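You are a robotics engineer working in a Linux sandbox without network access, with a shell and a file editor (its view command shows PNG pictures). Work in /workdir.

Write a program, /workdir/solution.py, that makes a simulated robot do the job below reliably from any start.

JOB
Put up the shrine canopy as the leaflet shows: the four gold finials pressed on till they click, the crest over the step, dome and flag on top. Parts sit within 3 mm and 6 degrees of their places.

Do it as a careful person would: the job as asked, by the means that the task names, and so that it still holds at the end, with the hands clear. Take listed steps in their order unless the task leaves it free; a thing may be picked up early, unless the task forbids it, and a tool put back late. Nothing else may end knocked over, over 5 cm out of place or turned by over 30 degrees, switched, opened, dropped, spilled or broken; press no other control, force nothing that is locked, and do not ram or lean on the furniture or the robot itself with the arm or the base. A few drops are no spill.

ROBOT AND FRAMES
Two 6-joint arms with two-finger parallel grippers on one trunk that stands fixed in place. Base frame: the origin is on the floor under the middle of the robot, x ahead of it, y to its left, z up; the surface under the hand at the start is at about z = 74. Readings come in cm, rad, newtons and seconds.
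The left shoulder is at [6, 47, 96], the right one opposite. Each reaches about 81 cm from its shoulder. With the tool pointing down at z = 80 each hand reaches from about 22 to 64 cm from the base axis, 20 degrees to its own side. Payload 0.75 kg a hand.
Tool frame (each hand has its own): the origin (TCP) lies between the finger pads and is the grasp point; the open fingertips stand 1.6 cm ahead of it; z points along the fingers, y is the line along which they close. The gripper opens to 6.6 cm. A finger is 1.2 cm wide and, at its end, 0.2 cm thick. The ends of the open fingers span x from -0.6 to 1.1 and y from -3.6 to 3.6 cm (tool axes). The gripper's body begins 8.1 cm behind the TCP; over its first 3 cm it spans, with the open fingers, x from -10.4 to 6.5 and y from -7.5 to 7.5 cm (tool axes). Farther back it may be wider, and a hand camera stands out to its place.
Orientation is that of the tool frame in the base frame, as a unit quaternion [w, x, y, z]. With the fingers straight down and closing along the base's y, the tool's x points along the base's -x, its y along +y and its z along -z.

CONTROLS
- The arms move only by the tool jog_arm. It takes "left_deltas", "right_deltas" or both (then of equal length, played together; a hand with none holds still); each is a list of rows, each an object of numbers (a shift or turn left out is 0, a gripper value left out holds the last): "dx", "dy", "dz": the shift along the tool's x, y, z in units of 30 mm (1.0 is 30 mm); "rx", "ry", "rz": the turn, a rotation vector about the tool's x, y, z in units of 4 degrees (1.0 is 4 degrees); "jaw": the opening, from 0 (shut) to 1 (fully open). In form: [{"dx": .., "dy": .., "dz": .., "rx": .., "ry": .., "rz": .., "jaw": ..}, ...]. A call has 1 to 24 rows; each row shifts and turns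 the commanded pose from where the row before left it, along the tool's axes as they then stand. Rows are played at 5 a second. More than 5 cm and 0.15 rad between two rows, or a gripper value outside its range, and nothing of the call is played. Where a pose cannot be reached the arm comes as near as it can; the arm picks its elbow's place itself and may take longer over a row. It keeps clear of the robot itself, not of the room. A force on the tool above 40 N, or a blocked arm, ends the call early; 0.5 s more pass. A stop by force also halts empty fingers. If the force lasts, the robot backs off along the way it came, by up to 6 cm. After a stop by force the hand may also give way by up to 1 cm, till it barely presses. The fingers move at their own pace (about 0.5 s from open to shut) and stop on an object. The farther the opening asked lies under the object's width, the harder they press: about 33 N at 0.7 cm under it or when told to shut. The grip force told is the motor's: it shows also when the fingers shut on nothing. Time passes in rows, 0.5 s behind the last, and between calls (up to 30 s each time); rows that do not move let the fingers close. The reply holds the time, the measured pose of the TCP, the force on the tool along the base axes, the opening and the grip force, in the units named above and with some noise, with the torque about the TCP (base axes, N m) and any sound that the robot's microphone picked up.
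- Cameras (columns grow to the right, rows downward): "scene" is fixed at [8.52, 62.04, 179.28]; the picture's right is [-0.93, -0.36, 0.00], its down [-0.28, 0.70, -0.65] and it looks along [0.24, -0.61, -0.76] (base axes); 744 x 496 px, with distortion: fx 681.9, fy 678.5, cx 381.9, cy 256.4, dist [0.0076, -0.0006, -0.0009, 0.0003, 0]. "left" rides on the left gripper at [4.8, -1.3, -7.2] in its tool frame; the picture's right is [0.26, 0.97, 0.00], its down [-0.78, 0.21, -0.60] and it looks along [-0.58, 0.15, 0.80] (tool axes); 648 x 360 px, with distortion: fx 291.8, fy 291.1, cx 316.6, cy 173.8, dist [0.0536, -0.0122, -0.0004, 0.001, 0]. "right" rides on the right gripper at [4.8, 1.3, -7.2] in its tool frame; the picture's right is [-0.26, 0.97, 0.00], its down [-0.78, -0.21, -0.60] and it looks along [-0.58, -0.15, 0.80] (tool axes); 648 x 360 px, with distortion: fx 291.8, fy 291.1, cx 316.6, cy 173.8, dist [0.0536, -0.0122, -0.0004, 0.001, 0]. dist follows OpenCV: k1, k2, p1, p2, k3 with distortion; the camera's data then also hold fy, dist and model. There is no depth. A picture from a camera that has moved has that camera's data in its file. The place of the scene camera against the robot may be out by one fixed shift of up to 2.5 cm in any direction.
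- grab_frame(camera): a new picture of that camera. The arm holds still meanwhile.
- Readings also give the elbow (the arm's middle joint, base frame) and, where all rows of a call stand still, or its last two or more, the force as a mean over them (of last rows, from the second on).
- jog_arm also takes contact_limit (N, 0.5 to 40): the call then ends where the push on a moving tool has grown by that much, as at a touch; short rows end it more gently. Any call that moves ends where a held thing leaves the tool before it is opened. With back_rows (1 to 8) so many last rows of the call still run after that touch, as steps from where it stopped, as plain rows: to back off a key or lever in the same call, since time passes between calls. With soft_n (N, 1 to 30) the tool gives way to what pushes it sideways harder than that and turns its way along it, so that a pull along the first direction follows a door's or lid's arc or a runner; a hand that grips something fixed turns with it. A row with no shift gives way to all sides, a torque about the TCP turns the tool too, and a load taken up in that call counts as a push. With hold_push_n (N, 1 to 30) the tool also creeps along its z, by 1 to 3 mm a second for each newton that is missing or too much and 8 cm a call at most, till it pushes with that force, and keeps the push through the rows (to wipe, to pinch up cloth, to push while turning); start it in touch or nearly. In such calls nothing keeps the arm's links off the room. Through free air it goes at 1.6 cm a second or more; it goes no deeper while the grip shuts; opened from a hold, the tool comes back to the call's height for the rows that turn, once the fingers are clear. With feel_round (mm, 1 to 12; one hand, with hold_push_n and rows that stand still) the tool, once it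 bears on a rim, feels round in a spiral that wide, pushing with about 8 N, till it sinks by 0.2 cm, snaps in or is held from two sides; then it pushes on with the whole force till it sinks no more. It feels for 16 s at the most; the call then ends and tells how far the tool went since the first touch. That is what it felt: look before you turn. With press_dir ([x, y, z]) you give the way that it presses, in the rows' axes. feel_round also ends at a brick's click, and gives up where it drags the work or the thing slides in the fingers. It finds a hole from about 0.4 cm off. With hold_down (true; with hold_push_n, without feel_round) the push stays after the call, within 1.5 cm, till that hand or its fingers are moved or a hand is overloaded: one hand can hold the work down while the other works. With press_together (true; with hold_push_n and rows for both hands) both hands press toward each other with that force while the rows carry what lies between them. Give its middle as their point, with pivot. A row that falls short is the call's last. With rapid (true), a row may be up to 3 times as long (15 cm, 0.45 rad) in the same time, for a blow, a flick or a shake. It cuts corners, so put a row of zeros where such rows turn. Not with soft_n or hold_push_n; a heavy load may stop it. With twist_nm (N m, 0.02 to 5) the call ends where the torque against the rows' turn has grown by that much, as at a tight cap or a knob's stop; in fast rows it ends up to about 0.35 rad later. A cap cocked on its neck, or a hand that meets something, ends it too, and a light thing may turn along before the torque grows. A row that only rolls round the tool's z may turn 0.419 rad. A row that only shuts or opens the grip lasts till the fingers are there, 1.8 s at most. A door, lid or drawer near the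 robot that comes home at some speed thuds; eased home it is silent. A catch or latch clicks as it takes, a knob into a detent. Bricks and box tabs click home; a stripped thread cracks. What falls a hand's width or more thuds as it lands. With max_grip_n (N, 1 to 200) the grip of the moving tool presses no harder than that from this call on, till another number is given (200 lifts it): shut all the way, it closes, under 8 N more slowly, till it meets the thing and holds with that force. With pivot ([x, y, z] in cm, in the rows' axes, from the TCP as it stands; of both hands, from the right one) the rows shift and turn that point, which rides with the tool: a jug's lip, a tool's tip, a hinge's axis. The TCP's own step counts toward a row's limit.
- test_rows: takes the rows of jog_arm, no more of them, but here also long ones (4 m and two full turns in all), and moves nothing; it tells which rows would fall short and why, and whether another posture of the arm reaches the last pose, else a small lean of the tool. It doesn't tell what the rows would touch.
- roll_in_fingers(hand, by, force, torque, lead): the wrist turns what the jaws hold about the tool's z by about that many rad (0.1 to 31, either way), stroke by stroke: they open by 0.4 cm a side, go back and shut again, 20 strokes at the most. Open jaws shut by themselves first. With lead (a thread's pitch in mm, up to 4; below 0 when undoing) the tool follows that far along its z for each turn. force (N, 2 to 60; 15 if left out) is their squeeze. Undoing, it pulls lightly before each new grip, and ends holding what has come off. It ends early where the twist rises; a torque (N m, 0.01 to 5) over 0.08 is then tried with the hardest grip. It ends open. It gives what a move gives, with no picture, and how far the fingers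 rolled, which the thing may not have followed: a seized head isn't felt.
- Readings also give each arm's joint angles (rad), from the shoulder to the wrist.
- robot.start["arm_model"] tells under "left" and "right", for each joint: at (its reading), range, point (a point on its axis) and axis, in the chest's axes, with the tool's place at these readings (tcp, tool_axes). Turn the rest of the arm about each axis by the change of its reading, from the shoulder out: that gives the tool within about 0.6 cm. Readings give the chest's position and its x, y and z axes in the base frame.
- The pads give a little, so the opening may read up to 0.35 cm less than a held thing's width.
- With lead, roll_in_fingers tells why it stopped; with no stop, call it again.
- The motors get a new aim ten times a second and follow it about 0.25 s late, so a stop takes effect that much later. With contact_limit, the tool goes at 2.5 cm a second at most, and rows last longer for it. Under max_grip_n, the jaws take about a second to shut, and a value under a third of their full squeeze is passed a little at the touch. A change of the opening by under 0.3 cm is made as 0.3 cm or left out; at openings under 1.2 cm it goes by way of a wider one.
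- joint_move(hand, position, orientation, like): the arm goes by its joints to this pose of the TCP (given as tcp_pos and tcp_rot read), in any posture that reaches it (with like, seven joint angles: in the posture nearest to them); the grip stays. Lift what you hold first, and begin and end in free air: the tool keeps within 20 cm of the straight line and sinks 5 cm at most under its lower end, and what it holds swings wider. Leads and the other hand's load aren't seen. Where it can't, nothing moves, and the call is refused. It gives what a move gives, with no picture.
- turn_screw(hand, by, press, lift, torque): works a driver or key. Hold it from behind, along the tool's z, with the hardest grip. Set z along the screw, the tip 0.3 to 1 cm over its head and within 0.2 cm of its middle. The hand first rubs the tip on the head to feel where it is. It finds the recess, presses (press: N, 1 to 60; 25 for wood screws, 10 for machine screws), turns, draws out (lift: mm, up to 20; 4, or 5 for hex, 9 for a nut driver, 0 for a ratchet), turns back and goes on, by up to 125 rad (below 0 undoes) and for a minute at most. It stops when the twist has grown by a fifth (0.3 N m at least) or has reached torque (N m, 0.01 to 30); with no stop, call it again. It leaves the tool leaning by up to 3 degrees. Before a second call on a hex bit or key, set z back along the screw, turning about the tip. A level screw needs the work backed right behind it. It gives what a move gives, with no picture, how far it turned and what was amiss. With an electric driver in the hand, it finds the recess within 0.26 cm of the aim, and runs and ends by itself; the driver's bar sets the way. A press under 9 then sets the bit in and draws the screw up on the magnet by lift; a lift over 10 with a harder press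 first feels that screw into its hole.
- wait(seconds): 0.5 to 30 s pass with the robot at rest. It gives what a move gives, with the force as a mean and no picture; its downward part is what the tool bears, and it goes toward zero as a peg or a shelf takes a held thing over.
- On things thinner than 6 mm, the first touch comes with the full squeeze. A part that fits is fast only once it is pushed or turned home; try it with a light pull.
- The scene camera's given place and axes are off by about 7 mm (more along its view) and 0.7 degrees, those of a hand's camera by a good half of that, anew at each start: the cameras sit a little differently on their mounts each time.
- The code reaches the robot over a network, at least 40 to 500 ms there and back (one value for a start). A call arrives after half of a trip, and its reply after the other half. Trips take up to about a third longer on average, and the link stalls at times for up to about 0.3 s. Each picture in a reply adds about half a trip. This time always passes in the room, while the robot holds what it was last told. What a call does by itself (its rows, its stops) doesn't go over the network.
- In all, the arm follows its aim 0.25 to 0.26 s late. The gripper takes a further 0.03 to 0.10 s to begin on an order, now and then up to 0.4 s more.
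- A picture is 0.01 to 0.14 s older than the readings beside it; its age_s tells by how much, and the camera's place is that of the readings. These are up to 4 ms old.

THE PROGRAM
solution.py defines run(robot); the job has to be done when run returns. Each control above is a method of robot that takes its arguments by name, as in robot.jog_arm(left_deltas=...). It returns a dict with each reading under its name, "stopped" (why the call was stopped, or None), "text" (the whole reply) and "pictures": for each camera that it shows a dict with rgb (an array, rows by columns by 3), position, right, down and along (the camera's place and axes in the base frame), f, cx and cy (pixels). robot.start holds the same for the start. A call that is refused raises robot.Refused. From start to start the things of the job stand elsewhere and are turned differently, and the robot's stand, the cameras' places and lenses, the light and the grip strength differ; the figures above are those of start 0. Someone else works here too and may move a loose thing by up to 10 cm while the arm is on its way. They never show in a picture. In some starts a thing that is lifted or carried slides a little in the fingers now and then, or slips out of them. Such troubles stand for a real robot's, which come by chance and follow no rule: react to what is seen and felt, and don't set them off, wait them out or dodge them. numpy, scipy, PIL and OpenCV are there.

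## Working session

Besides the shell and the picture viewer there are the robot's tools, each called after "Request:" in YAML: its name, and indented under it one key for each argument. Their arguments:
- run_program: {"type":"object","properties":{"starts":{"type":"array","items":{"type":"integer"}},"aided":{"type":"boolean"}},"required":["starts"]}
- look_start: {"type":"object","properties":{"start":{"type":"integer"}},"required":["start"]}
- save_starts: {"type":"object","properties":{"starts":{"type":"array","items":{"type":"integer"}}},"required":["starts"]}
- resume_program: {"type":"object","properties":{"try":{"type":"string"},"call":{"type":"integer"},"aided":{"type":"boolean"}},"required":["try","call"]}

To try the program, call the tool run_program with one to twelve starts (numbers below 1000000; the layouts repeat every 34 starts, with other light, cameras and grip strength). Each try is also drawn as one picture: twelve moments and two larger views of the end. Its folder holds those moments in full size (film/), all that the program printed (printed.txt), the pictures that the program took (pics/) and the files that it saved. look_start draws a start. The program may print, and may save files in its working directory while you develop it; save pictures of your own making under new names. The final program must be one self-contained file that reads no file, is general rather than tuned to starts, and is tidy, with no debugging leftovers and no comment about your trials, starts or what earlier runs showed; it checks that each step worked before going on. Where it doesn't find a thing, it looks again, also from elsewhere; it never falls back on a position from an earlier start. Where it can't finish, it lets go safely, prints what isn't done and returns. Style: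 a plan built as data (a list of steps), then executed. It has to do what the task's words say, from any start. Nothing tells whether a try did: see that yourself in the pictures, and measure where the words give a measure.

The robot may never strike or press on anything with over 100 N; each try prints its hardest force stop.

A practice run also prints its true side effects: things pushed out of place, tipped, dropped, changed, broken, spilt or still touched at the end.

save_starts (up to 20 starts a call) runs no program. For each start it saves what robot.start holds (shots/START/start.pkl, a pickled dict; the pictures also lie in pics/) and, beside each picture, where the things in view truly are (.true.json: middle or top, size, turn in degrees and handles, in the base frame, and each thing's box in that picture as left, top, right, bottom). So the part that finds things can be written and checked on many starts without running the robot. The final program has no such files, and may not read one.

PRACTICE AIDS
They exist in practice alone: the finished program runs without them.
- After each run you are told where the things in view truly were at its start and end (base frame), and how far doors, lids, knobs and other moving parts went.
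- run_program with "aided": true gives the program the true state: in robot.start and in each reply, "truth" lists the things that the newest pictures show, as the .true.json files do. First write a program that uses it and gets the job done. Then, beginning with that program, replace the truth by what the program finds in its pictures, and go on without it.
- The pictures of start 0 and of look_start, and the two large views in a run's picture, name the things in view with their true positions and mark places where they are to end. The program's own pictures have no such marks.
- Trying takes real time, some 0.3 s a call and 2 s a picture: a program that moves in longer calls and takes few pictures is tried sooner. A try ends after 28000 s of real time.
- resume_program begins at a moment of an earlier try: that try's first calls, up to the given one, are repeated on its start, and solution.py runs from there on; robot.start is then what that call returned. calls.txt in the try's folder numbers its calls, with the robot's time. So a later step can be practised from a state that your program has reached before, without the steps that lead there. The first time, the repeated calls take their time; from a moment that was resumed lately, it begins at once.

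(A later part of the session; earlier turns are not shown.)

```bash
cd /workdir && cat src/30_vision.py src/40_world.py src/45_finding.py
```

```text
# ---------------------------------------------------------------- pictures

def colour_table():
    """For each RGB value (32 levels a channel), how well it fits each colour class."""
    levels = (np.indices((32, 32, 32)).reshape(3, -1).T * 8 + 4).astype(np.float32) / 255
    hue, sat, val = cv2.cvtColor(levels[None], cv2.COLOR_RGB2HSV)[0].T

    def above(value, edge, soft):
        return np.clip((value - edge) / soft + 0.5, 0, 1)

    def hues(low, high, soft=6):
        off = np.abs((hue - (low + high) / 2 + 180) % 360 - 180)
        return above(-off, (low - high) / 2, soft)

    table = np.ones((GLARE + 1, len(hue)), np.float32)
    table[RED] = hues(-22, 13) * above(sat, 0.16, 0.1) * above(val, 0.33, 0.15)
    table[ORANGE] = hues(12, 43) * (0.6 * above(sat, 0.17, 0.1) + 0.4 * above(sat, 0.62, 0.12)) * above(val, 0.4, 0.15)
    table[ORANGE] = np.maximum(table[ORANGE], 0.6 * hues(12, 66) * above(sat, 0.08, 0.06) * above(val, 0.93, 0.06))
    table[YELLOW] = hues(33, 68) * above(sat, 0.3, 0.15) * above(val, 0.25, 0.1)
    table[GOLD] = hues(-5, 68) * above(sat, 0.4, 0.2) * above(val, 0.1, 0.08) * (0.6 + 0.4 * hues(8, 68))
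    table[GREEN] = hues(80, 170, 15) * above(sat, 0.14, 0.1) * above(val, 0.1, 0.06)
    table[BLUE] = hues(200, 255, 15) * above(sat, 0.25, 0.15) * above(val, 0.14, 0.08)
    table[WOOD] = hues(13, 38) * above(sat, 0.2, 0.1) * above(-sat, -0.66, 0.1) * above(val, 0.2, 0.1)
    table[WHITE] = above(-sat, -0.24, 0.12) * above(val, 0.36, 0.1)
    table[DARK] = above(-val, -0.62, 0.2)
    table[ROBOT] = above(-val, -0.33, 0.1) * above(-sat * val, -0.09, 0.05)
    table[GLARE] = above(val, 0.86, 0.1) * above(-sat, -0.45, 0.2)
    return table


COLOUR_TABLE = colour_table()


def colour_code(rgb):
    level = np.minimum(rgb, 255).astype(np.int32) >> 3
    return level[..., 0] << 10 | level[..., 1] << 5 | level[..., 2]


class Lens:
    """Projection of a hand camera, and its given place in the tool frame."""

    def __init__(self, picture, tool):
        self.focal = np.array([picture["f"], picture.get("fy", picture["f"])])
        self.centre = np.array([picture["cx"], picture["cy"]])
        self.dist = np.array(picture.get("dist", np.zeros(5)), float)
        self.size = np.array(picture["rgb"].shape[1::-1])
        self.mount = inv(tool) @ camera_pose(picture)

    def project(self, points):
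        flat = np.clip(points[..., :2] / np.maximum(points[..., 2:], 1e-3), -1.6, 1.6)
        x, y = flat[..., 0], flat[..., 1]
        r2, (k1, k2, p1, p2) = x * x + y * y, self.dist[:4]
        gain = 1 + k1 * r2 + k2 * r2 * r2 + 2 * p1 * y + 2 * p2 * x
        return np.stack([x * gain + p2 * r2, y * gain + p1 * r2], -1) * self.focal + self.centre

    def rays(self, pixels):
        """Directions, scaled to a depth of 1."""
        rays = np.c_[(pixels - self.centre) / self.focal, np.ones(len(pixels))]
        for _ in range(4):
            rays[:, :2] += (pixels - self.project(rays)) / self.focal
        return rays

    def inside(self, pixels, border=4):
        return ((pixels > border) & (pixels < self.size - 1 - border)).all(-1)


def camera_pose(picture):
    left, _, right = np.linalg.svd(np.array([picture["right"], picture["down"], picture["along"]], float).T)
    pose = shift(picture["position"])
    pose[:3, :3] = left @ right
    return pose


class View:
    """A picture, with its colour cast taken out by the grey that it shows."""

    def __init__(self, hand, lens, rgb):
        self.hand, self.lens = hand, lens
        some = rgb[::4, ::4].reshape(-1, 3).astype(np.float32)
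        top, low = some.max(1), some.min(1)
        grey = some[(top - low < 0.24 * top) & (low > 80) & (top < 235)]
        gain = np.ones(3, np.float32)
        if len(grey) > 300:
            gain = np.median(grey.mean(1, keepdims=True) / grey, axis=0)
        image = rgb.astype(np.float32)
        self.image = image * (gain + np.maximum(0, 1 - gain) * np.clip((image - 225) / 30, 0, 1))
        half = cv2.resize(self.image, None, fx=0.5, fy=0.5, interpolation=cv2.INTER_AREA)
        self.colours = COLOUR_TABLE.T[colour_code(half)]
        self.colours[..., WHITE] *= half.max(2) / 255
        self.colours[..., DARK] = 1 - half.max(2) / 255
        self.colours[..., ROBOT] = 0
        self.blurred = cache(lambda blur: cv2.GaussianBlur(self.colours, (0, 0), blur / 2))

    def sample(self, pixels):
        return cv2.remap(self.image, pixels.astype(np.float32), None, cv2.INTER_LINEAR,
                         borderMode=cv2.BORDER_REPLICATE)

    def search(self, pixels, normals, sides, moves, count):
        """Seek the draw of unit normals, each moving the edge points, that suits their colours best."""
        _, sizes, ways = np.linalg.svd(moves.reshape(2 * len(moves), -1), full_matrices=False)
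        sizes, ways = sizes[:8] / np.sqrt(len(moves)) + 1e-6, ways[:8]
        moves, best, reach = moves @ ways.T, np.zeros(len(ways)), sizes[0]
        while True:
            blur = 7.0 if reach > 16 else 3.5 if reach > 5 else 1.8
            draws = best + np.vstack([0 * best, RNG.normal(size=(count, len(best))) * np.minimum(1, reach / sizes)])
            places, score = pixels + np.tensordot(draws, moves, (1, 2)), 0
            for sign in (-1, 1):
                cells = np.clip(places + sign * blur * normals, 0, self.lens.size - 1).astype(np.int32) // 2
                at = (cells[..., 1] * self.colours.shape[1] + cells[..., 0]) * len(COLOUR_TABLE)
                score += sign * (self.blurred(blur).take(at + sides[:, 1]) - self.blurred(blur).take(at + sides[:, 0])).mean(1)
            pick = (score - 0.003 * (draws ** 2).sum(1)).argmax()
            best, reach = draws[pick], reach / 2
            if reach < 1.5:
                return best @ ways, score[pick]

    def find_edges(self, pixels, normals, sides, reach):
        """Offsets along the normals to edges between the expected colours; NaN if none."""
        steps = np.arange(-2 * int(reach.max() + 4), 2 * int(reach.max() + 4) + 1) / 2
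        line = pixels[:, None] + steps[:, None] * normals[:, None]
        along = normals[:, None, ::-1] * (0.8, -0.8)
        profile = (self.sample(line - along) + self.sample(line) + self.sample(line + along)) / 3
        codes, offsets = colour_code(profile), steps[4:-4]
        contrast = norm(profile[:, 6:-2] - profile[:, 2:-6], axis=2)
        fit = np.ones(contrast.shape, np.float32)
        for colour, here, there in ((sides[:, :1], codes[:, :-8], codes[:, 8:]),
                                    (sides[:, 1:], codes[:, 8:], codes[:, :-8])):
            fit *= np.maximum(COLOUR_TABLE[np.where(colour == ROBOT, ANY, colour), here],
                              0.35 * COLOUR_TABLE[GLARE, here] * (colour != DARK))
            fit *= 1 - np.isin(colour, (RED, YELLOW, GREEN, BLUE)) * 0.8 * COLOUR_TABLE[colour, there]
            fit *= 1 - np.isin(colour, (ANY, WHITE)) * COLOUR_TABLE[ROBOT, here]
        nearness = np.exp(-0.5 * (offsets / reach[:, None]) ** 2) * (np.abs(offsets) <= reach[:, None])
        best, rows = (contrast * fit * nearness).argmax(1), np.arange(len(pixels))
        window = profile[rows[:, None], best[:, None] + np.arange(9)]
        step = window[:, -1] - window[:, 0]
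        share = ((window - window[:, :1]) * step[:, None]).sum(2) / ((step * step).sum(1, keepdims=True) + 1e-6)
        fine = 1.75 - 0.5 * share[:, 1:-1].sum(1)
        good = (contrast[rows, best] > 10) & (fit[rows, best] > 0.15) & (np.abs(fine) < 1.0)
        return np.where(good, offsets[best] + fine, np.nan)


class Scene:
    """Placed shapes, pooled for ray casts from the origin or, as hulls, for distance tests."""

    def __init__(self, placed, hulls=False):
        planes, balls = [], []
        for shape, pose in placed:
            own = shape.hulls if hulls else shape.planes
            normals = own[..., :3] @ pose[:3, :3].T
            planes.append(np.dstack([normals, own[..., 3] + normals @ pose[:3, 3]]))
            balls.append(np.c_[apply(pose, shape.balls[:, :3]), shape.balls[:, 3]])
        self.planes, self.balls = np.vstack(planes).astype(np.float32), np.vstack(balls).astype(np.float32)
        self.colours = np.concatenate([shape.colours for shape, _ in placed])
        self.solid = np.concatenate([shape.solid for shape, _ in placed])
        self.owners = np.concatenate([np.full(len(shape.colours), k) for k, (shape, _) in enumerate(placed)])

    def cast(self, rays):
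        """For each ray: its multiple at the first hit, the colour there and whose it is."""
        rays = rays.astype(np.float32)
        gap = (self.balls[:, :3] ** 2).sum(1) - self.balls[:, 3] ** 2
        ray, piece = np.nonzero(unit(rays) @ self.balls[:, :3].T >= np.where(gap > 0, np.sqrt(np.abs(gap)), -1e3))
        planes = self.planes[piece]
        slope = np.einsum("pfk,pk->pf", planes[..., :3], rays[ray]) + 1e-12
        cross = planes[..., 3] / slope
        enter, leave = np.where(slope < 0, cross, -np.inf).max(1), np.where(slope > 0, cross, np.inf).min(1)
        hits = np.nonzero((enter < leave) & (enter > 0))[0]
        hits = hits[np.argsort(-enter[hits])]
        depth, colour, owner = np.full(len(rays), np.inf), np.zeros(len(rays), int), np.full(len(rays), -1)
        depth[ray[hits]], colour[ray[hits]] = enter[hits], self.colours[piece[hits]]
        owner[ray[hits]] = self.owners[piece[hits]]
        return depth, colour, owner

    def room(self, balls, limit=3.0):
        """Least distance from each set of balls (..., n, 4) to the shapes, up to a limit."""
        flat = balls.reshape(-1, 4).astype(np.float32)
        out = np.full(len(flat), limit, np.float32)
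        low, high = flat[:, :3].min(0), flat[:, :3].max(0)
        apart = norm(self.balls[:, :3] - np.clip(self.balls[:, :3], low, high), axis=1)
        for owner in np.unique(self.owners[self.solid & (apart < self.balls[:, 3] + flat[:, 3].max() + limit)]):
            mine = np.nonzero(self.solid & (self.owners == owner))[0]
            middle = self.balls[mine, :3].mean(0)
            extent = (norm(self.balls[mine, :3] - middle, axis=1) + self.balls[mine, 3]).max()
            near = np.nonzero(norm(flat[:, :3] - middle, axis=1) < extent + flat[:, 3] + limit)[0]
            some = flat[near]
            for k in mine:
                close = np.nonzero(((some[:, :3] - self.balls[k, :3]) ** 2).sum(1)
                                   < (some[:, 3] + self.balls[k, 3] + limit) ** 2)[0]
                beyond = self.planes[k, :, :3] @ some[close, :3].T - self.planes[k, :, 3:]
                out[near[close]] = np.minimum(out[near[close]], beyond.max(0, initial=-np.inf) - some[close, 3])
        return out.reshape(balls.shape[:-1]).min(-1)


@dataclass
class Edges:
    """Edge points that a picture should show, in the frames of their things."""
    owners: np.ndarray
    points: np.ndarray
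    tangents: np.ndarray
    sides: np.ndarray

    def drawn(self, lens, placed):
        """Their pixels, their normals there, and how a twist of its thing moves each."""
        poses = np.array([pose for _, pose in placed])[self.owners]
        rot = poses[:, :3, :3]
        points = np.einsum("nij,nj->ni", rot, self.points) + poses[:, :3, 3]
        normals = edge_normals(lens, points, np.einsum("nij,nj->ni", rot, self.tangents))
        pixels = lens.project(points)
        slope = np.stack([lens.project(points + 0.01 * rot[:, :, k]) - pixels for k in range(3)], 2) / 0.01
        return pixels, normals, np.dstack([slope, np.cross(self.points[:, None], slope)])


def edge_normals(lens, points, tangents):
    along = unit(lens.project(points + 0.01 * tangents) - lens.project(points))
    return along[:, ::-1] * (1, -1)


def visible_edges(lens, placed, tracked):
    """Edges of the first `tracked` shapes, which are placed in the camera's frame."""
    found = []
    for k, (shape, pose) in enumerate(placed[:tracked]):
        planes = shape.planes.reshape(-1, 4)
        front = (planes[:, :3] @ inv(pose)[:3, 3] > planes[:, 3])[shape.faces]
        keep = np.where(shape.smooth, front[:, 0] != front[:, 1], front.any(1))
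        points, tangents = shape.points[keep], shape.tangents[keep]
        found.append(np.c_[np.full(len(points), k), points, tangents, apply(pose, points), tangents @ pose[:3, :3].T])
    found = np.vstack(found)
    found = found[(found[:, 9] > 2) & lens.inside(lens.project(found[:, 7:10]))]
    scene = Scene(placed)
    found = found[(1 - scene.cast(found[:, 7:10])[0]) * found[:, 9] < 0.06]
    cells = (lens.project(found[:, 7:10]) // 3).astype(int) @ (1, 1000)
    found = found[np.unique(cells, return_index=True)[1]]
    normals = edge_normals(lens, found[:, 7:10], found[:, 10:13]) / lens.focal
    rays = (found[:, 7:10] / found[:, 9:10])[:, None] + np.c_[normals, np.zeros(len(found))][:, None] * np.array(
        [-2.4, -0.6, 0.6, 2.4])[:, None]
    depth, colour, owner = (a.reshape(-1, 4) for a in scene.cast(rays.reshape(-1, 3)))
    own = owner == found[:, :1]
    keep = (colour[:, 0] == colour[:, 1]) & (colour[:, 2] == colour[:, 3]) & (own[:, 0] == own[:, 1]) & (own[:, 2] == own[:, 3])
    keep &= (colour[:, 1] != colour[:, 2]) & (own & (colour != ANY)).any(1)
    keep &= ~(~own & (depth < found[:, 9:10] - 1.0)).any(1)
    return Edges(found[keep, 0].astype(int), found[keep, 1:4], found[keep, 4:7], colour[keep, 1:3])


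# ---------------------------------------------------------------- the model of the table

def spread(xy, z, lean, yaw):
    """Standard deviations of a pose; the two angles are in degrees."""
    return np.array([xy, xy, z, lean * DEG, lean * DEG, yaw * DEG])


JOINT_SPREAD = np.array([1.0, 1.0, 1.2, 2.0, 2.5, 2.5]) * DEG
MOUNT_SPREAD = spread(0.35, 0.35, 0.35, 0.35)
WOBBLE_SPREAD = spread(0.07, 0.07, 0.12, 0.12)
MODEL_SPREAD = spread(0.012, 0.015, 0.1, 0.1)
SEATED = spread(0.04, 0.03, 0.5, 0.6)
PUSHED = spread(1.5, 0.01, 0.01, 6)
SLID = np.array([0.5, 0.05, 0.6, 2 * DEG, 9 * DEG, 2 * DEG])
NOWHERE = shift(0, 0, -1000)


@dataclass(eq=False)
class Thing:
    """A body in the model. Its pose is relative to its parent: a thing, a hand or None.

    A part that is known to sit in its place in the shrine has that place as its seat.
    A finial that has snapped home is fast.
    """
    name: str
    pose: np.ndarray
    parent: object
    index: int
    seat: np.ndarray = None
    last_seen: np.ndarray = None
    fast: bool = False

    @property
    def shape(self):
        return SHAPES[self.name]

    @property
    def state(self):
        return slice(self.index, self.index + 6)

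    @property
    def root(self):
        return self.parent.root if isinstance(self.parent, Thing) else self

    @property
    def lost(self):
        return self.root.pose[2, 3] < -500


class World:
    """Kalman filter over the arms' errors and the poses of all things.

    An arm's errors are its joint offsets, its camera's mount, and a small wobble of the
    tool that holds only near the posture in which it was measured.
    """

    def __init__(self, start):
< truncated lines 299-375 >
..."
        members = [frame] if isinstance(frame, Thing) else []
        return members + [m for thing in self.things if thing.parent == frame for m in self.family(thing)]

    def robot_shapes(self, hand):
        return arm_shapes(links(hand, self.joints[hand] + self.errors[hand][0]) + [self.tool(hand)], self.gap[hand])

    def placed(self, things):
        return [(thing.shape, self.pose(thing)) for thing in things if not thing.lost]

    # -- changes

    def add(self, name, pose, parent):
        thing = Thing(name, pose, parent, len(self.cov))
        self.cov = np.pad(self.cov, (0, 6))
        self.things.append(thing)
        self.put(thing, pose, parent, SEATED)
        return thing

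    def lose(self, thing):
        thing.last_seen = self.pose(thing)[:2, 3]
        self.put(thing, NOWHERE, None, SEATED)

    def put(self, thing, pose, parent, sigma):
        """Give the thing a new pose, and forget the old one."""
        thing.pose, thing.parent, thing.seat = pose, parent, None
        self.cov[thing.state] = self.cov[:, thing.state] = 0
        self.loosen(thing, sigma)

    def loosen(self, thing, sigma):
        """The thing may have moved by so much in its parent's axes; in a hand, about the TCP."""
        matrix = adjoint(inv(thing.pose) @ shift(thing.pose[:3, 3] * (thing.parent not in HANDS)))
        self.cov[thing.state, thing.state] += matrix @ np.diag(sigma ** 2) @ matrix.T

    def settle_wobble(self):
        for k, hand in enumerate(HANDS):
            kept, part = self.wobble_kept(hand), slice(18 * k + 12, 18 * k + 18)
            self.errors[hand][2] *= kept
            self.cov[part] *= kept
            self.cov[:, part] *= kept
            self.cov[part, part] += np.diag((1.01 - kept ** 2) * WOBBLE_SPREAD ** 2)
            self.measured_at[hand] = self.joints[hand]

    def snapshot(self):
        return {h: e.copy() for h, e in self.errors.items()}, {t: t.pose for t in self.things}, self.cov.copy()

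    def restore(self, snapshot, change=None):
        errors, poses, cov = snapshot
        self.cov = cov.copy()
        change = np.zeros(len(cov)) if change is None else change
        for k, hand in enumerate(HANDS):
            self.errors[hand] = errors[hand] + change[18 * k:18 * k + 18].reshape(3, 6)
        for thing, pose in poses.items():
            thing.pose = pose @ from_twist(change[thing.state])

    # -- measuring

    def in_camera(self, hand, things):
        """The things, and after them the robot, as shapes in the camera's frame."""
        back = inv(self.camera(hand))
        placed = self.placed(things) + self.robot_shapes(hand)[:2] + self.robot_shapes(OTHER[hand])
        return [(shape, back @ pose) for shape, pose in placed]

    def in_sight(self, hand):
        """The things that a camera may see, and how each moves against it with the state."""
        camera, at = self.camera(hand), 18 * HANDS.index(hand)
        middles = [apply(inv(camera) @ self.pose(t), [t.shape.middle])[0] for t in self.things]
        things = [t for t, m in zip(self.things, middles)
                  if not t.lost and (m[2] * np.array([1.2, 0.7]) + 1.6 * t.shape.radius > np.abs(m[:2])).all()]
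        eye = self.motion(hand)
        eye[:, at + 6:at + 12] = adjoint(camera)
        return things, [adjoint(inv(self.pose(t))) @ (self.motion(t) - eye) for t in things]

    def update(self, view):
        """Fit the model to a fresh picture. What has moved on the table or in a hand is sought nearby."""
        self.settle_wobble()
        prior = self.snapshot()
        seen = self.fit_most(view)
        for thing in self.things:
            matched, expected = self.tally(seen, thing)
            if not isinstance(thing.parent, Thing) and expected >= 12 and matched < 0.65 * expected:
                fitted = self.snapshot()
                self.restore(prior)
                self.loosen(thing, SLID if thing.parent else PUSHED)
                loose, again = self.snapshot(), self.fit_most(view)
                better, of = self.tally(again, thing)
                if better > max(matched + 0.2 * expected, 0.6 * of, 14):
                    prior, seen = loose, again
                else:
                    self.restore(fitted)
        return seen

    def tally(self, seen, thing):
        return np.sum([seen.get(member, (0, 0)) for member in self.family(thing)], 0)

    def fit_most(self, view):
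        """Fit, leaving out what doesn't match; returns (edge points matched, expected) for each thing."""
        prior, left_out = self.snapshot(), {}
        for _ in range(3):
            self.restore(prior)
            seen = self.fit(view, prior, left_out)
            wrong = {t: n for t, n in seen.items() if n[1] >= 8 and n[0] < 0.3 * n[1]}
            if not wrong:
                break
            left_out.update(wrong)
        return {**seen, **left_out}

    def align(self, view, things, maps, left_out):
        """A first change of the state, by colours alone, where edges may be far from their places."""
        placed = self.in_camera(view.hand, things)
        edges = visible_edges(view.lens, placed, len(things))
        pixels, normals, moves = edges.drawn(view.lens, placed)
        values, vectors = np.linalg.eigh(self.cov)
        root = vectors * np.sqrt(np.abs(values))
        moves = moves @ (np.array(maps) @ root)[edges.owners]
        counted = np.array([thing not in left_out for thing in things])[edges.owners]
        unsure = np.nonzero(counted & (norm(moves, axis=(1, 2)) > 3))[0]
        if len(unsure) < 10:
            return np.zeros(len(root))
        some = unsure[::1 + len(unsure) // 250]
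        return root @ view.search(pixels[some], normals[some], edges.sides[some], moves[some], 700)[0]

    def fit(self, view, prior, left_out):
        """Iterated Kalman update from the edges in a picture."""
        lens, cov = view.lens, prior[2]
        things, maps = self.in_sight(view.hand)
        if not things:
            return {}
        change, seen, drawn, limit = self.align(view, things, maps, left_out), {}, None, 9.0
        self.restore(prior, change)
        while True:
            placed = self.in_camera(view.hand, things)
            where = lens.project(apply(np.array([pose for _, pose in placed]), [(0, 0, 0), (0, 0, 5), (4, 0, 0)]))
            if drawn is None or np.abs(where - drawn)[:len(things)].max() > 2.5:
                edges, drawn = visible_edges(lens, placed, len(things)), where
            if not len(edges.owners):
                return seen
            pixels, normals, moves = edges.drawn(lens, placed)
            rows = np.einsum("ni,nij->nj", normals, moves)
            doubts = np.array([m @ cov @ m.T for m in maps])[edges.owners]
            reach = np.minimum(2 + 2.5 * np.sqrt(np.abs(np.einsum("ni,nij,nj->n", rows, doubts, rows))), limit)
            offsets = view.find_edges(pixels, normals, edges.sides, reach)
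            found, offsets = np.isfinite(offsets), np.nan_to_num(offsets)
            groups = [(k, np.nonzero(edges.owners == k)[0]) for k, t in enumerate(things) if t not in left_out]
            misses, before = offsets.copy(), change
            for scale in (2.0, 4.0, 5.0):
                weights = found / (np.maximum(0.5, reach / scale) ** 2 + misses ** 2)
                info, pull = np.zeros_like(cov), np.zeros(len(cov))
                for k, mine in groups:
                    own = rows[mine].T * weights[mine] @ rows[mine]
                    soften = maps[k].T @ inv(np.eye(6) + own * MODEL_SPREAD ** 2)
                    info += soften @ own @ maps[k]
                    pull += soften @ (rows[mine].T @ (weights * offsets)[mine] + own @ maps[k] @ before)
                after = np.linalg.solve(np.eye(len(cov)) + cov @ info, cov)
                change = after @ pull
                steps = np.array([m @ (change - before) for m in maps])
                misses = offsets - (rows * steps[edges.owners]).sum(1)
            self.restore(prior, change)
            self.cov = (after + after.T) / 2
            seen = {things[k]: (int((found & (np.abs(misses) < 1.2))[mine].sum()), len(mine)) for k, mine in groups}
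            if limit <= 2.5:
                return seen
            limit = max(2.5, 0.62 * reach.max())

    def foresee(self, hand, joints, thing, other, point):
        """The doubt that would be left after a picture from another posture."""
        kept, now, measured_at = self.snapshot(), self.joints[hand], dict(self.measured_at)
        self.joints[hand] = joints - self.errors[hand][0]
        self.settle_wobble()
        things, maps = self.in_sight(hand)
        if thing in things:
            placed, info = self.in_camera(hand, things), np.zeros_like(self.cov)
            edges = visible_edges(self.lens[hand], placed, len(things))
            rows = np.einsum("ni,nij->nj", *edges.drawn(self.lens[hand], placed)[1:])
            for k, matrix in enumerate(maps):
                own = rows[edges.owners == k].T @ rows[edges.owners == k]
                info += matrix.T @ inv(np.eye(6) + own * MODEL_SPREAD ** 2) @ own @ matrix
            self.cov = np.linalg.solve(np.eye(len(info)) + self.cov @ info, self.cov)
        doubt = self.doubt(thing, other, point)
        self.joints[hand], self.measured_at = now, measured_at
        self.restore(kept)
        return doubt


# ---------------------------------------------------------------- finding things

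# The colour by which a thing is first spotted, and the tilts (degrees) at which it can rest.
KEY_COLOUR = {"parts tray": WOOD, "roof tray": WOOD, "plinth": RED, "roof": RED, "screen": BLUE, "railing": WHITE,
              "crest": YELLOW, "pillar": GREEN, "finial": YELLOW, "dome": YELLOW, "flag": ORANGE}
TILTS = {"screen": (90, -90), "railing": (90, 0), "crest": (90, -90, 0), "pillar": (90, 0), "finial": (90, 0),
         "dome": (0, 123), "flag": (96, -96, 0)}
# How a part can be turned in its hole or slot, and how exact each such guess is.
PLAY = {"flag": (turn(2, np.arange(15, 360, 15) * DEG), spread(0.05, 0.05, 1, 6))}
PLAY["screen"] = PLAY["railing"] = (shift(0, 0, -0.7) @ turn(0, np.arange(-12, 13, 3) * DEG) @ shift(0, 0, 0.7),
                                    spread(0.15, 0.3, 2, 1))


def resting_poses(name):
    """Ways to rest on a surface, with the key colour over the origin; and the height of that colour."""
    shape = SHAPES[name]
    for tilt in TILTS.get(name, (0,)):
        pose = turn(0, tilt * DEG)
        middle = apply(pose, shape.balls[shape.colours == KEY_COLOUR[name], :3])
        middle = middle[middle[:, 2] > middle[:, 2].mean() - 0.5].mean(0)
        lowest = apply(pose, shape.corners)[:, 2].min()
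        step = 360 if name in TURNED and tilt == 0 else 20
        yield turn(2, np.arange(0, 360, step) * DEG) @ shift(-middle[0], -middle[1], -lowest) @ pose, middle[2] - lowest


def seeds(world, view, thing, height):
    """Places on the table or a board with much of the thing's key colour that nothing else explains."""
    key, camera = KEY_COLOUR[thing.name], world.camera(view.hand)
    fit = np.maximum(view.colours[..., key], view.colours[..., YELLOW] * (key == ORANGE))
    cells = np.argwhere(fit > 0.5)
    cells = cells[RNG.permutation(len(cells))[:6000]]
    rays = view.lens.rays(2.0 * cells[:, ::-1] + 0.5)
    things = [t for t in world.things if not t.lost]
    depth, colour, owner = Scene(world.in_camera(view.hand, things)).cast(rays)
    rays = rays @ camera[:3, :3].T
    on_board = np.isin(owner, [k for k, t in enumerate(things) if t.name in BOARDS + ("roof",)])
    unexplained = (view.colours[cells[:, 0], cells[:, 1], colour] < 0.5) | (colour == WOOD) & (fit[tuple(cells.T)] > 0.9) & (key != WOOD)
    free = (owner < 0) | on_board & unexplained
    floor = np.where(on_board, camera[2, 3] + np.where(on_board, depth, 0) * rays[:, 2], TABLE)
    depth = (floor + height - camera[2, 3]) / np.minimum(rays[:, 2], -1e-3)
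    points = np.c_[camera[:2, 3] + depth[:, None] * rays[:, :2], floor]
    low, high = (15, 80) if world.blind() else world.trays_x() + np.array([-25, 25])
    points = points[free & (depth < 75) & (points[:, 0] > low) & (points[:, 0] < high) & (np.abs(points[:, 1]) < 90)][:700]
    apart = norm(points[:, None] - points, axis=2) / (0.8 * thing.shape.radius)
    left = np.ones(len(points), bool)
    for _ in range(4):
        if left.sum() < 5:
            return
        near = left & (apart[(np.exp(-apart ** 2) @ left * left).argmax()] < 1)
        left &= ~near
        yield np.r_[points[near, :2].mean(0), np.median(points[near, 2])]


def worth_of(matched, expected):
    return matched - 1.2 * (expected - matched)


def try_poses(world, view, thing, poses, sigma, to_beat):
    """Fit a thing from each of some poses, and keep the best fit that beats a worth; tell whether one did."""
    before, best, family = world.snapshot(), None, world.family(thing)
    for pose in poses:
        world.put(thing, pose, thing.parent, sigma)
        seen = world.fit(view, world.snapshot(), [t for t in world.things if t not in family])
        worth = worth_of(*world.tally(seen, thing))
        if worth > to_beat:
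            best, to_beat = world.snapshot(), worth
        world.restore(before)
    world.restore(best or before)
    return best is not None


def locate(world, view, thing, to_beat=12):
    """Try to find a lost thing, with all that stands on it, in a picture that is already fitted."""
    back = inv(world.camera(view.hand))
    members = [(t.shape, inv(thing.pose) @ world.pose(t)) for t in world.family(thing)]
    others = world.in_camera(view.hand, world.things)
    board, guesses = thing.name in BOARDS, []
    sigma = spread(0.25 * thing.shape.radius, 0.02 if board else 0.4, 0.05 if board else 5, 8)
    for poses, height in resting_poses(thing.name):
        for seed in seeds(world, view, thing, height):
            here = []
            for pose in shift(seed) @ poses:
                placed = [(shape, back @ pose @ own) for shape, own in members]
                edges = visible_edges(view.lens, placed + others, len(placed))
                if len(edges.owners) >= 20:
                    pixels, normals, moves = edges.drawn(view.lens, placed)
                    about = adjoint(inv(pose) @ shift(seed + (0, 0, height))) * sigma
                    moves = moves @ np.array([adjoint(inv(own)) @ about for _, own in members])[edges.owners]
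                    some = slice(None, None, 1 + len(pixels) // 120)
                    draw, score = view.search(pixels[some], normals[some], edges.sides[some], moves[some], 120)
                    here.append((score * len(pixels) ** 0.5, pose @ from_twist(about @ draw)))
            guesses += sorted(here, key=lambda guess: -guess[0])[:4 if board else 2]
    poses = [pose for _, pose in sorted(guesses, key=lambda guess: -guess[0])[:4 if board else 20]]
    return try_poses(world, view, thing, poses, sigma + spread(1.0 * board, 0, 0, 0), max(to_beat, 50 * board))
```

```bash
cd /workdir && sed -n 52,135p src/40_world.py; cat src/50_room.py src/60_rig.py
```

```text
    An arm's errors are its joint offsets, its camera's mount, and a small wobble of the
    tool that holds only near the posture in which it was measured.
    """

    def __init__(self, start):
        self.joints, self.gap = {}, {}
        self.read(start)
        self.lens = {h: Lens(start["pictures"][h], forward(h, self.joints[h])) for h in HANDS}
        self.errors = {h: np.zeros((3, 6)) for h in HANDS}
        self.measured_at = dict(self.joints)
        self.cov = np.diag(np.tile(np.r_[JOINT_SPREAD, MOUNT_SPREAD, WOBBLE_SPREAD], 2) ** 2)
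        self.things = []
        for name, parts in KIT.items():
            holder = self.add(name, NOWHERE, None)
            for part, x, y in parts:
                self.add(part, shift(x, y, TRAY_TOP), holder)

    def read(self, reply):
        """Take over a reply's readings; the tool's pose is read finer than the joints."""
        for hand in HANDS:
            joints = np.delete(reply[f"{hand}_joint angles"], 2)
            tool = shift(reply[f"{hand}_tcp_pos"])
            tool[:3, :3] = Rotation.from_quat(np.roll(reply[f"{hand}_tcp_rot"], -1)).as_matrix()
            self.joints[hand] = self.refine(hand, joints, tool)
            self.gap[hand] = reply[f"{hand}_finger_gap"]

    @staticmethod
    def refine(hand, joints, tool):
        weight = 1 / spread(0.012, 0.012, 0.04, 0.04)
        matrix = np.vstack([jacobian(hand, joints) * weight[:, None], np.eye(6) / 0.0006])
        miss = to_twist(inv(forward(hand, joints)) @ tool) * weight
        return joints + np.linalg.lstsq(matrix, np.r_[miss, np.zeros(6)], rcond=None)[0]

    # -- poses

    def wobble_kept(self, hand):
        return np.exp(-norm(self.joints[hand] - self.measured_at[hand]) / 0.5)

    def tool(self, hand):
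        offsets, _, wobble = self.errors[hand]
        return forward(hand, self.joints[hand] + offsets) @ from_twist(wobble * self.wobble_kept(hand))

    def mount(self, hand):
        return self.lens[hand].mount @ from_twist(self.errors[hand][1])

    def camera(self, hand):
        return self.tool(hand) @ self.mount(hand)

    def pose(self, frame):
        if isinstance(frame, Thing):
            return self.pose(frame.parent) @ frame.pose
        return np.eye(4) if frame is None else self.tool(frame)

    def motion(self, frame):
        """Twist of a thing or tool, in the base frame, for each number of the state."""
        if isinstance(frame, Thing):
            matrix = self.motion(frame.parent)
            matrix[:, frame.state] = adjoint(self.pose(frame))
            return matrix
        matrix = np.zeros((6, len(self.cov)))
        if frame is not None:
            at, outer = 18 * HANDS.index(frame), adjoint(self.tool(frame))
            matrix[:, at:at + 6] = outer @ jacobian(frame, self.joints[frame] + self.errors[frame][0])
            matrix[:, at + 12:at + 18] = outer
        return matrix

    def doubt(self, thing, other, point=(0, 0, 0)):
        """Standard deviations, in the thing's axes, of one of its points against another frame."""
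        matrix = adjoint(inv(self.pose(thing) @ shift(point))) @ (self.motion(thing) - self.motion(other))
        return np.sqrt(np.diag(matrix @ self.cov @ matrix.T))

    def named(self, name):
        return next(thing for thing in self.things if thing.name == name)

    def trays_x(self):
        return np.mean([self.named(name).pose[0, 3] for name in BOARDS[:2]])

    def blind(self):
        return any(self.named(name).lost for name in BOARDS)

    def family(self, frame):
        """A thing, or what a hand holds, with all that stands on it."""
        members = [frame] if isinstance(frame, Thing) else []
# ---------------------------------------------------------------- free room and paths

def fill(piece, radius, across, deep, layers):
    """Balls along the faces of a four-sided piece, in layers given as shares of its height."""
    balls = []
    for share in layers:
        low, _, high, _ = piece.lower + share * (piece.upper - piece.lower)
        size = min(radius, 0.55 * (high - low)[:2].min() + 0.05)
        inset = np.minimum(0.85 * size, (high - low) / 2)
        balls += [[*(low + inset + (high - low - 2 * inset) * (x, y, 0)), size]
                  for x, y in product(np.linspace(0, 1, across), np.linspace(0, 1, deep))]
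    return np.array(balls)


FINGER_BALLS = np.vstack([fill(FINGER[0], 1.4, 3, 1, (0.03, 0.14, 0.27, 0.44, 0.65, 0.9)), fill(FINGER[1], 1.4, 3, 1, (0.45,))])
PALM_BALLS = np.vstack([fill(piece, *grid) for piece, grid in zip(PALM.pieces, (
    (0.7, 4, 7, (0.24, 0.76)), (1.5, 3, 2, (0.25, 0.75)), (2.5, 2, 2, (0.1, 0.35, 0.6, 0.85)), (1.4, 2, 2, (0.5,))))])
ARM_BALLS = np.array([(0, 0, -z, 3.4) for z in range(2, 32, 5)], float)
# With the elbow straighter than this, the joints' friction reads as a large force on the tool.
STRETCHED = 0.8


def carried(balls, pose):
    centres = apply(pose, balls[:, :3])
    return np.concatenate([centres, np.broadcast_to(balls[:, 3:], centres.shape[:-1] + (1,))], -1)


def hand_balls(gaps):
    """Balls that fill the palm, and the fingers at one or more openings."""
    finger = np.vstack([FINGER_BALLS + (0, gap / 2, 0, 0) for gap in np.atleast_1d(gaps)])
    return np.vstack([finger, finger * (1, -1, 1, 1), PALM_BALLS])


def shape_balls(shape):
    cells = np.round(shape.points / max(1.0, shape.radius / 6)).astype(int)
    points = shape.points[np.unique(cells, axis=0, return_index=True)[1]]
    return np.c_[points, np.full(len(points), 0.3)]


def spare_turn(joints):
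    return np.minimum(joints - JOINT_LOW, JOINT_HIGH - joints).min(-1)


def solve(hand, tools, near=None):
    """Joint angles for tool poses, and how awkward they are (infinite if out of reach)."""
    options, costs = [], []
    for flip in (False, True):
        joints, reach = inverse(hand, tools, flip)
        spare = spare_turn(joints)
        cost = (0.25 * joints[..., 3] ** 2 + 6 * np.maximum(0, 0.5 - np.abs(joints[..., 4])) + 0.05 * joints[..., 5] ** 2
                + 0.05 * np.maximum(0, 7 - reach) ** 2 + 5 * np.maximum(0, 0.25 - spare))
        if near is not None:
            cost = np.abs(joints - near).sum(-1)
        options.append(joints)
        costs.append(np.where((reach > (0.9 if near is None else 0.2)) & (spare > (0.07 if near is None else 0)), cost, np.inf))
    return np.where((costs[0] <= costs[1])[..., None], *options), np.minimum(*costs)


def strain(hand, tools):
    """The risk that tool poses turn out to be beyond the arm's reach or a joint's range."""
    return 2.5 * np.maximum(0, 2.5 - inverse(hand, tools)[1]) + 40 * np.maximum(0, 0.17 - spare_turn(solve(hand, tools)[0]))


class Room:
    """The free room for one arm, with what it holds, among the table and some shapes."""

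    def __init__(self, hand, placed, gaps, load=()):
        self.hand, self.scene = hand, Scene(placed, hulls=True)
        self.balls = np.vstack([hand_balls(gaps)] + [carried(shape_balls(shape), pose) for shape, pose in load])

    def at(self, joints, limit=2.5):
        frames = links(self.hand, joints)
        balls = np.concatenate([carried(self.balls, frames[-1]), carried(ARM_BALLS, frames[3])], -2)
        return np.minimum(self.scene.room(balls, limit), (balls[..., 2] - balls[..., 3]).min(-1) - TABLE + 0.25)

    def passes(self, start, goal, margin, ends):
        """Whether the joint-linear move keeps a margin; it may be less close to tight ends."""
        count = int(np.abs(goal - start) @ (45, 45, 35, 15, 22, 10) / 1.6) + 2
        joints = start + np.linspace(0, 1, count)[:, None] * (goal - start)
        need = np.full(count, margin)
        for end, room in ends:
            need = np.minimum(need, room - 0.15 + 0.15 * np.abs(joints - end) @ (15, 15, 12, 5, 7, 3))
        return all((self.at(joints[part]) >= need[part]).all() for part in (slice(2, None, 5), slice(None)) if len(joints[part]))

    def path(self, start, goal):
        """Postures, up to the goal, between which joint-linear moves are free."""
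        ends = list(zip((start, goal), self.at(np.array([start, goal]))))
        lifts = shift([(0, 0, 5), (0, 0, 10), (0, 0, 16)])
        around = shift([step for step in product((-5, 0, 5), (-5, 0, 5), (1.5, 6)) if any(step[:2])])
        nearby = []
        for end, room in ends:
            tool = forward(self.hand, end)
            inward = shift(unit(SHOULDER[self.hand] - tool[:3, 3]) * (7, 7, 0))
            tools = [lifts @ tool, lifts @ inward @ tool, lifts @ tool @ shift(0, 0, -7)] + [around @ tool] * int(room < 2)
            joints, apart = solve(self.hand, np.concatenate(tools), end)
            nearby.append(joints[apart < 2.5])
        share = RNG.uniform(0, 1, (40, 1))
        middle = start + share * (goal - start) + RNG.normal((0, -0.4, -0.1, 0, 0, 0), (0.3, 0.3, 0.3, 0.3, 0.4, 0.5), (40, 6))
        vias = np.clip(np.vstack(nearby + [middle]), JOINT_LOW + 0.05, JOINT_HIGH - 0.05)
        vias = vias[vias[:, 2] > min(STRETCHED, start[2], goal[2]) - 0.02]
        nodes = np.vstack([start, goal, vias[self.at(vias) > 1.0]])
        for margin in (1.8, 0.8):
            lengths = np.abs(nodes[:, None] - nodes) @ (3, 3, 2, 1, 1, 0.5) + 0.5
            free = set()
            for _ in range(150):
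                distance, before = dijkstra(np.where(np.isfinite(lengths), lengths, 0), indices=1, return_predecessors=True)
                if np.isinf(distance[0]):
                    break
                route = [0]
                while route[-1] != 1:
                    route.append(before[route[-1]])
                for a, b in zip(route, route[1:]):
                    if (a, b) not in free and not self.passes(nodes[a], nodes[b], margin, ends):
                        lengths[a, b] = lengths[b, a] = np.inf
                        break
                    free.add((a, b))
                else:
                    return nodes[route[1:]]
        raise NoWay(f"no free way for the {self.hand} arm")


# ---------------------------------------------------------------- moving the arms

DOWN = np.diag([-1.0, 1.0, -1.0, 1.0])
HOME = {hand: inverse(hand, shift(SHOULDER[hand] + (20, 0, 12)) @ DOWN)[0] for hand in HANDS}
BASES = [(Shape(box(-16, 9, -11, 11, -24, -13, ROBOT, "blank") + box(-6, 6, -6, 6, -13, 6, ROBOT, "blank")),
          shift(SHOULDER[hand])) for hand in HANDS] + [(Shape(box(0, 16.5, -47, 47, TABLE, 89.5, ROBOT, "blank")), np.eye(4))]
MASSES = ((1, 0.55 * UPPER_ARM, 0.8), (2, (0, 0, 12), 0.35), (3, (0, 0, -5), 0.45), (5, (0, 0, 8), 0.8))
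COMPLIANCE = np.array([3.6, 3.8, 2.2, 10, 7, 20]) / 1000  # rad per N m
FULL_GAP = 6.6


def friction_band(hand, joints):
    """Middle and half width of the band, beyond its aim, in which each joint comes to rest."""
    frames, torque = links(hand, joints), np.zeros(6)
    for link, centre, mass in MASSES:
        point = apply(frames[link], [centre])[0]
        for k in range(link + 1):
            torque[k] += np.cross(point - frames[k][:3, 3], (0, 0, -0.0981 * mass)) @ frames[k][:3, JOINT_AXES[k]]
    torque *= MIRROR[hand]
    middle = np.array([0, 2.5, 0, 0, 0, 0]) + torque * (0, 2.9, 1.5, 10, 9, 0)
    half = np.array([2.1, 8.6, 6.0, 2.5, 3.5, 2.0]) + np.abs(torque) * (0, 1.5, 0, 0, 0, 0)
    return middle / 1000, half / 1000


def wind_up(hand, joints, push):
    """How far the aim has to lie beyond each joint for the tool to push straight down with a force."""
    force = -push * forward(hand, joints)[2, :3]
    return COMPLIANCE * (force @ jacobian(hand, joints)[:3]) / 100


def rows_between(start, goal):
    """Rows for jog_arm, none of them longer than one of its units."""
    units = np.repeat([3.0, 4 * DEG], 3)
    count = int(norm(to_twist(inv(start) @ goal) / units)) + 1
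    poses = [between(start, goal, k / count) for k in range(count + 1)]
    return [dict(zip(("dx", "dy", "dz", "rx", "ry", "rz"), (to_twist(inv(a) @ b) / units).tolist()))
            for a, b in zip(poses, poses[1:])]


class Rig:
    """The robot's controls, in terms of true poses in the model."""

    def __init__(self, robot):
        self.robot, self.world = robot, World(robot.start)
        self.aim, self.reply = dict(self.world.joints), robot.start
        self.backdrop, self.snaps = shift(52, 0, TABLE), 0
        self.view, self.sights, self.vouched = None, [], None

    def call(self, control, **arguments):
        try:
            reply = getattr(self.robot, control)(**arguments)
        except self.robot.Refused as refusal:
            raise NoWay(f"{control} was refused: {refusal}") from None
        self.world.read(reply)
        self.reply = reply
        self.snaps += "snap" in str(reply.get("heard"))
        if reply["stopped"] or "out of reach" in reply["text"]:
            self.aim = dict(self.world.joints)
            raise Trouble(reply["stopped"] or "an arm fell short of its aim")

    def posture(self, hand):
        return self.world.joints[hand] + self.world.errors[hand][0]

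    def held(self, hand):
        return next((thing for thing in self.world.things if thing.parent == hand), None)

    def obstacles(self, without):
        """All that is in the way but the arms and some things."""
        world = self.world
        return (world.placed([t for t in world.things if t not in without]) + BASES + [(BACKDROP, self.backdrop)]
                + [(UNKNOWN, np.eye(4))] * world.blind())

    def room(self, hand, more=()):
        world, back = self.world, inv(self.world.tool(hand))
        load = [(shape, back @ pose) for shape, pose in world.placed(world.family(hand))]
        placed = self.obstacles(world.family(hand)) + world.robot_shapes(OTHER[hand]) + list(more)
        return Room(hand, placed, world.gap[hand], load)

    def aims(self, hand, postures):
        """Aims that lead through true postures, each after one that takes up the joints' slack."""
        aims, before, aim = [], self.world.joints[hand], self.aim[hand]
        for joints in np.asarray(postures) - self.world.errors[hand][0]:
            middle, half = friction_band(hand, joints)
            way = np.clip((joints - before) / 0.004, -1, 1)
            lead = way * half - middle + (1 - np.abs(way)) * np.clip(aim - before + middle, -half, half)
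            aims.append((before + lead, joints + lead))
            before, aim = joints, joints + lead
        return aims

    def swing(self, hand, aim):
        """Move by the joints. A move that is refused is made in halves, and at last by jogging."""
        tool = forward(hand, aim)
        try:
            self.call("joint_move", hand=hand, position=tool[:3, 3].tolist(), like=np.insert(aim, 2, 0).tolist(),
                      orientation=np.roll(Rotation.from_matrix(tool[:3, :3]).as_quat(), 1).tolist())
            self.aim[hand] = aim
        except NoWay:
            if np.abs(aim - self.aim[hand]).max() < 0.2:
                self.play(hand, [aim])
            else:
                self.swing(hand, (self.aim[hand] + aim) / 2)
                self.swing(hand, aim)

    def travel(self, hand, goal):
        """Go to a posture on a free path."""
        for posture in self.room(hand).path(self.posture(hand), goal):
            start = self.posture(hand)
            tools = forward(hand, np.array([start, (start + posture) / 2, posture]))[:, :3, 3]
            bulge = tools[1] - (tools[0] + tools[2]) / 2
            parts = 1 + int(max(norm(bulge) / 9, -bulge[2] / 2.5))
            for part in range(1, parts + 1):
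                self.swing(hand, self.aims(hand, [start + (posture - start) * part / parts])[0][1])
        self.rest()

    def park(self, hand):
        if np.abs(self.posture(hand) - HOME[hand]).max() > 0.15:
            self.travel(hand, HOME[hand])

    def rest(self):
        self.call("wait", seconds=0.5)

    def play(self, hand, aims, pause=1):
        """Jog through aims, and let the arm come to rest."""
        tools = forward(hand, np.array([self.aim[hand], *aims]))
        rows = [row for a, b in zip(tools, tools[1:]) for row in rows_between(a, b)] + [{}] * pause
        for first in range(0, len(rows), 24):
            self.call("jog_arm", **{f"{hand}_deltas": rows[first:first + 24]})
        self.aim[hand] = aims[-1]

    def relax(self, hand):
        """Take all push off the tool, and leave it where it is."""
        joints = self.world.joints[hand]
        self.play(hand, [joints - friction_band(hand, joints)[0]])

    def glide(self, hand, goal, step=1.0, pivot=(0, 0, 0), push=0):
        """Take the tool straight to a pose nearby, and push down there; a turn is about a point in its frame."""
        now, lever = self.world.tool(hand), shift(pivot)
        twist = to_twist(inv(now @ lever) @ goal @ lever)
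        count = int(max(norm(twist[:3]), norm(twist[3:]) * 20) / step) + 1
        model = inv(now) @ forward(hand, self.posture(hand))
        postures = [self.posture(hand)]
        for share in np.arange(1, count + 1) / count:
            joints, apart = solve(hand, now @ lever @ from_twist(share * twist) @ inv(lever) @ model, postures[-1])
            if apart > 1.2:
                raise Trouble(f"the {hand} arm cannot follow a straight line there")
            postures.append(joints)
        pairs = self.aims(hand, postures[1:])
        ramp = [pairs[-1][1] + wind_up(hand, postures[-1], force) for force in np.linspace(0, push, 1 + (push + 2) // 3)[1:]]
        self.play(hand, [pairs[0][0]] + [aim for _, aim in pairs] + ramp, 4 if push else 1)

    def push_on(self, hand):
        return self.reply[f"{hand}_contact_force"][2]

    def press(self, hand, goal, pushes):
        """Push down at a pose, harder each time, until a snap is heard; tell whether one was."""
        before = self.snaps
        with suppress(Trouble):
            for push in pushes:
                self.glide(hand, goal, push=push)
                log('      press', push, tail(self.reply), to_twist(inv(goal) @ self.world.tool(hand)) * (1, 1, 1, 57, 57, 57), self.reply[f"{hand}_contact_force"], self.world.gap[hand], true_near(goal))
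                if self.snaps > before or self.push_on(hand) > 29 or self.world.tool(hand)[2, 3] < goal[2, 3] - 0.6:
                    break
        self.relax(hand)
        return self.snaps > before

    def nudge(self, hand, step):
        """Shift the aim without turning it, which disturbs the arm least."""
        count = int(norm(step) / 0.4) + 1
        tools = shift(np.outer(np.arange(1, count + 1) / count, step)) @ forward(hand, self.aim[hand])
        aims, apart = solve(hand, tools, self.aim[hand])
        if apart.max() > 1.2:
            raise Trouble(f"the {hand} arm cannot reach on")
        self.play(hand, aims)

    def jaws(self, hand, gap):
        """Open or shut the fingers; after a stop on the way they are told again."""
        rows = {f"{hand}_deltas": [{"jaw": float(np.clip(gap / FULL_GAP, 0, 1))}, {}]}
        try:
            self.call("jog_arm", **rows)
        except Trouble:
            self.call("jog_arm", **rows)

    def look(self, *hands):
        """Take pictures and fit the model to them."""
        world, self.sights = self.world, []
        for hand in hands:
            self.view = View(hand, world.lens[hand], self.robot.grab_frame(camera=hand)["pictures"][hand]["rgb"])
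            self.sights.append(world.update(self.view))

    def shows(self, thing):
        """Whether the last look bears out the thing's pose; None if it doesn't tell."""
        matched, expected = np.sum([self.world.tally(seen, thing) for seen in self.sights], 0)
        if expected < 14 or 0.3 <= matched / expected <= 0.45:
            return None
        return bool(matched > 0.45 * expected)

    def insist(self, *things):
        """Raise if the last look speaks against a thing, unless other views have just vouched for it."""
        for thing in things:
            if thing is not self.vouched and self.shows(thing) is False:
                raise Astray(thing)
```

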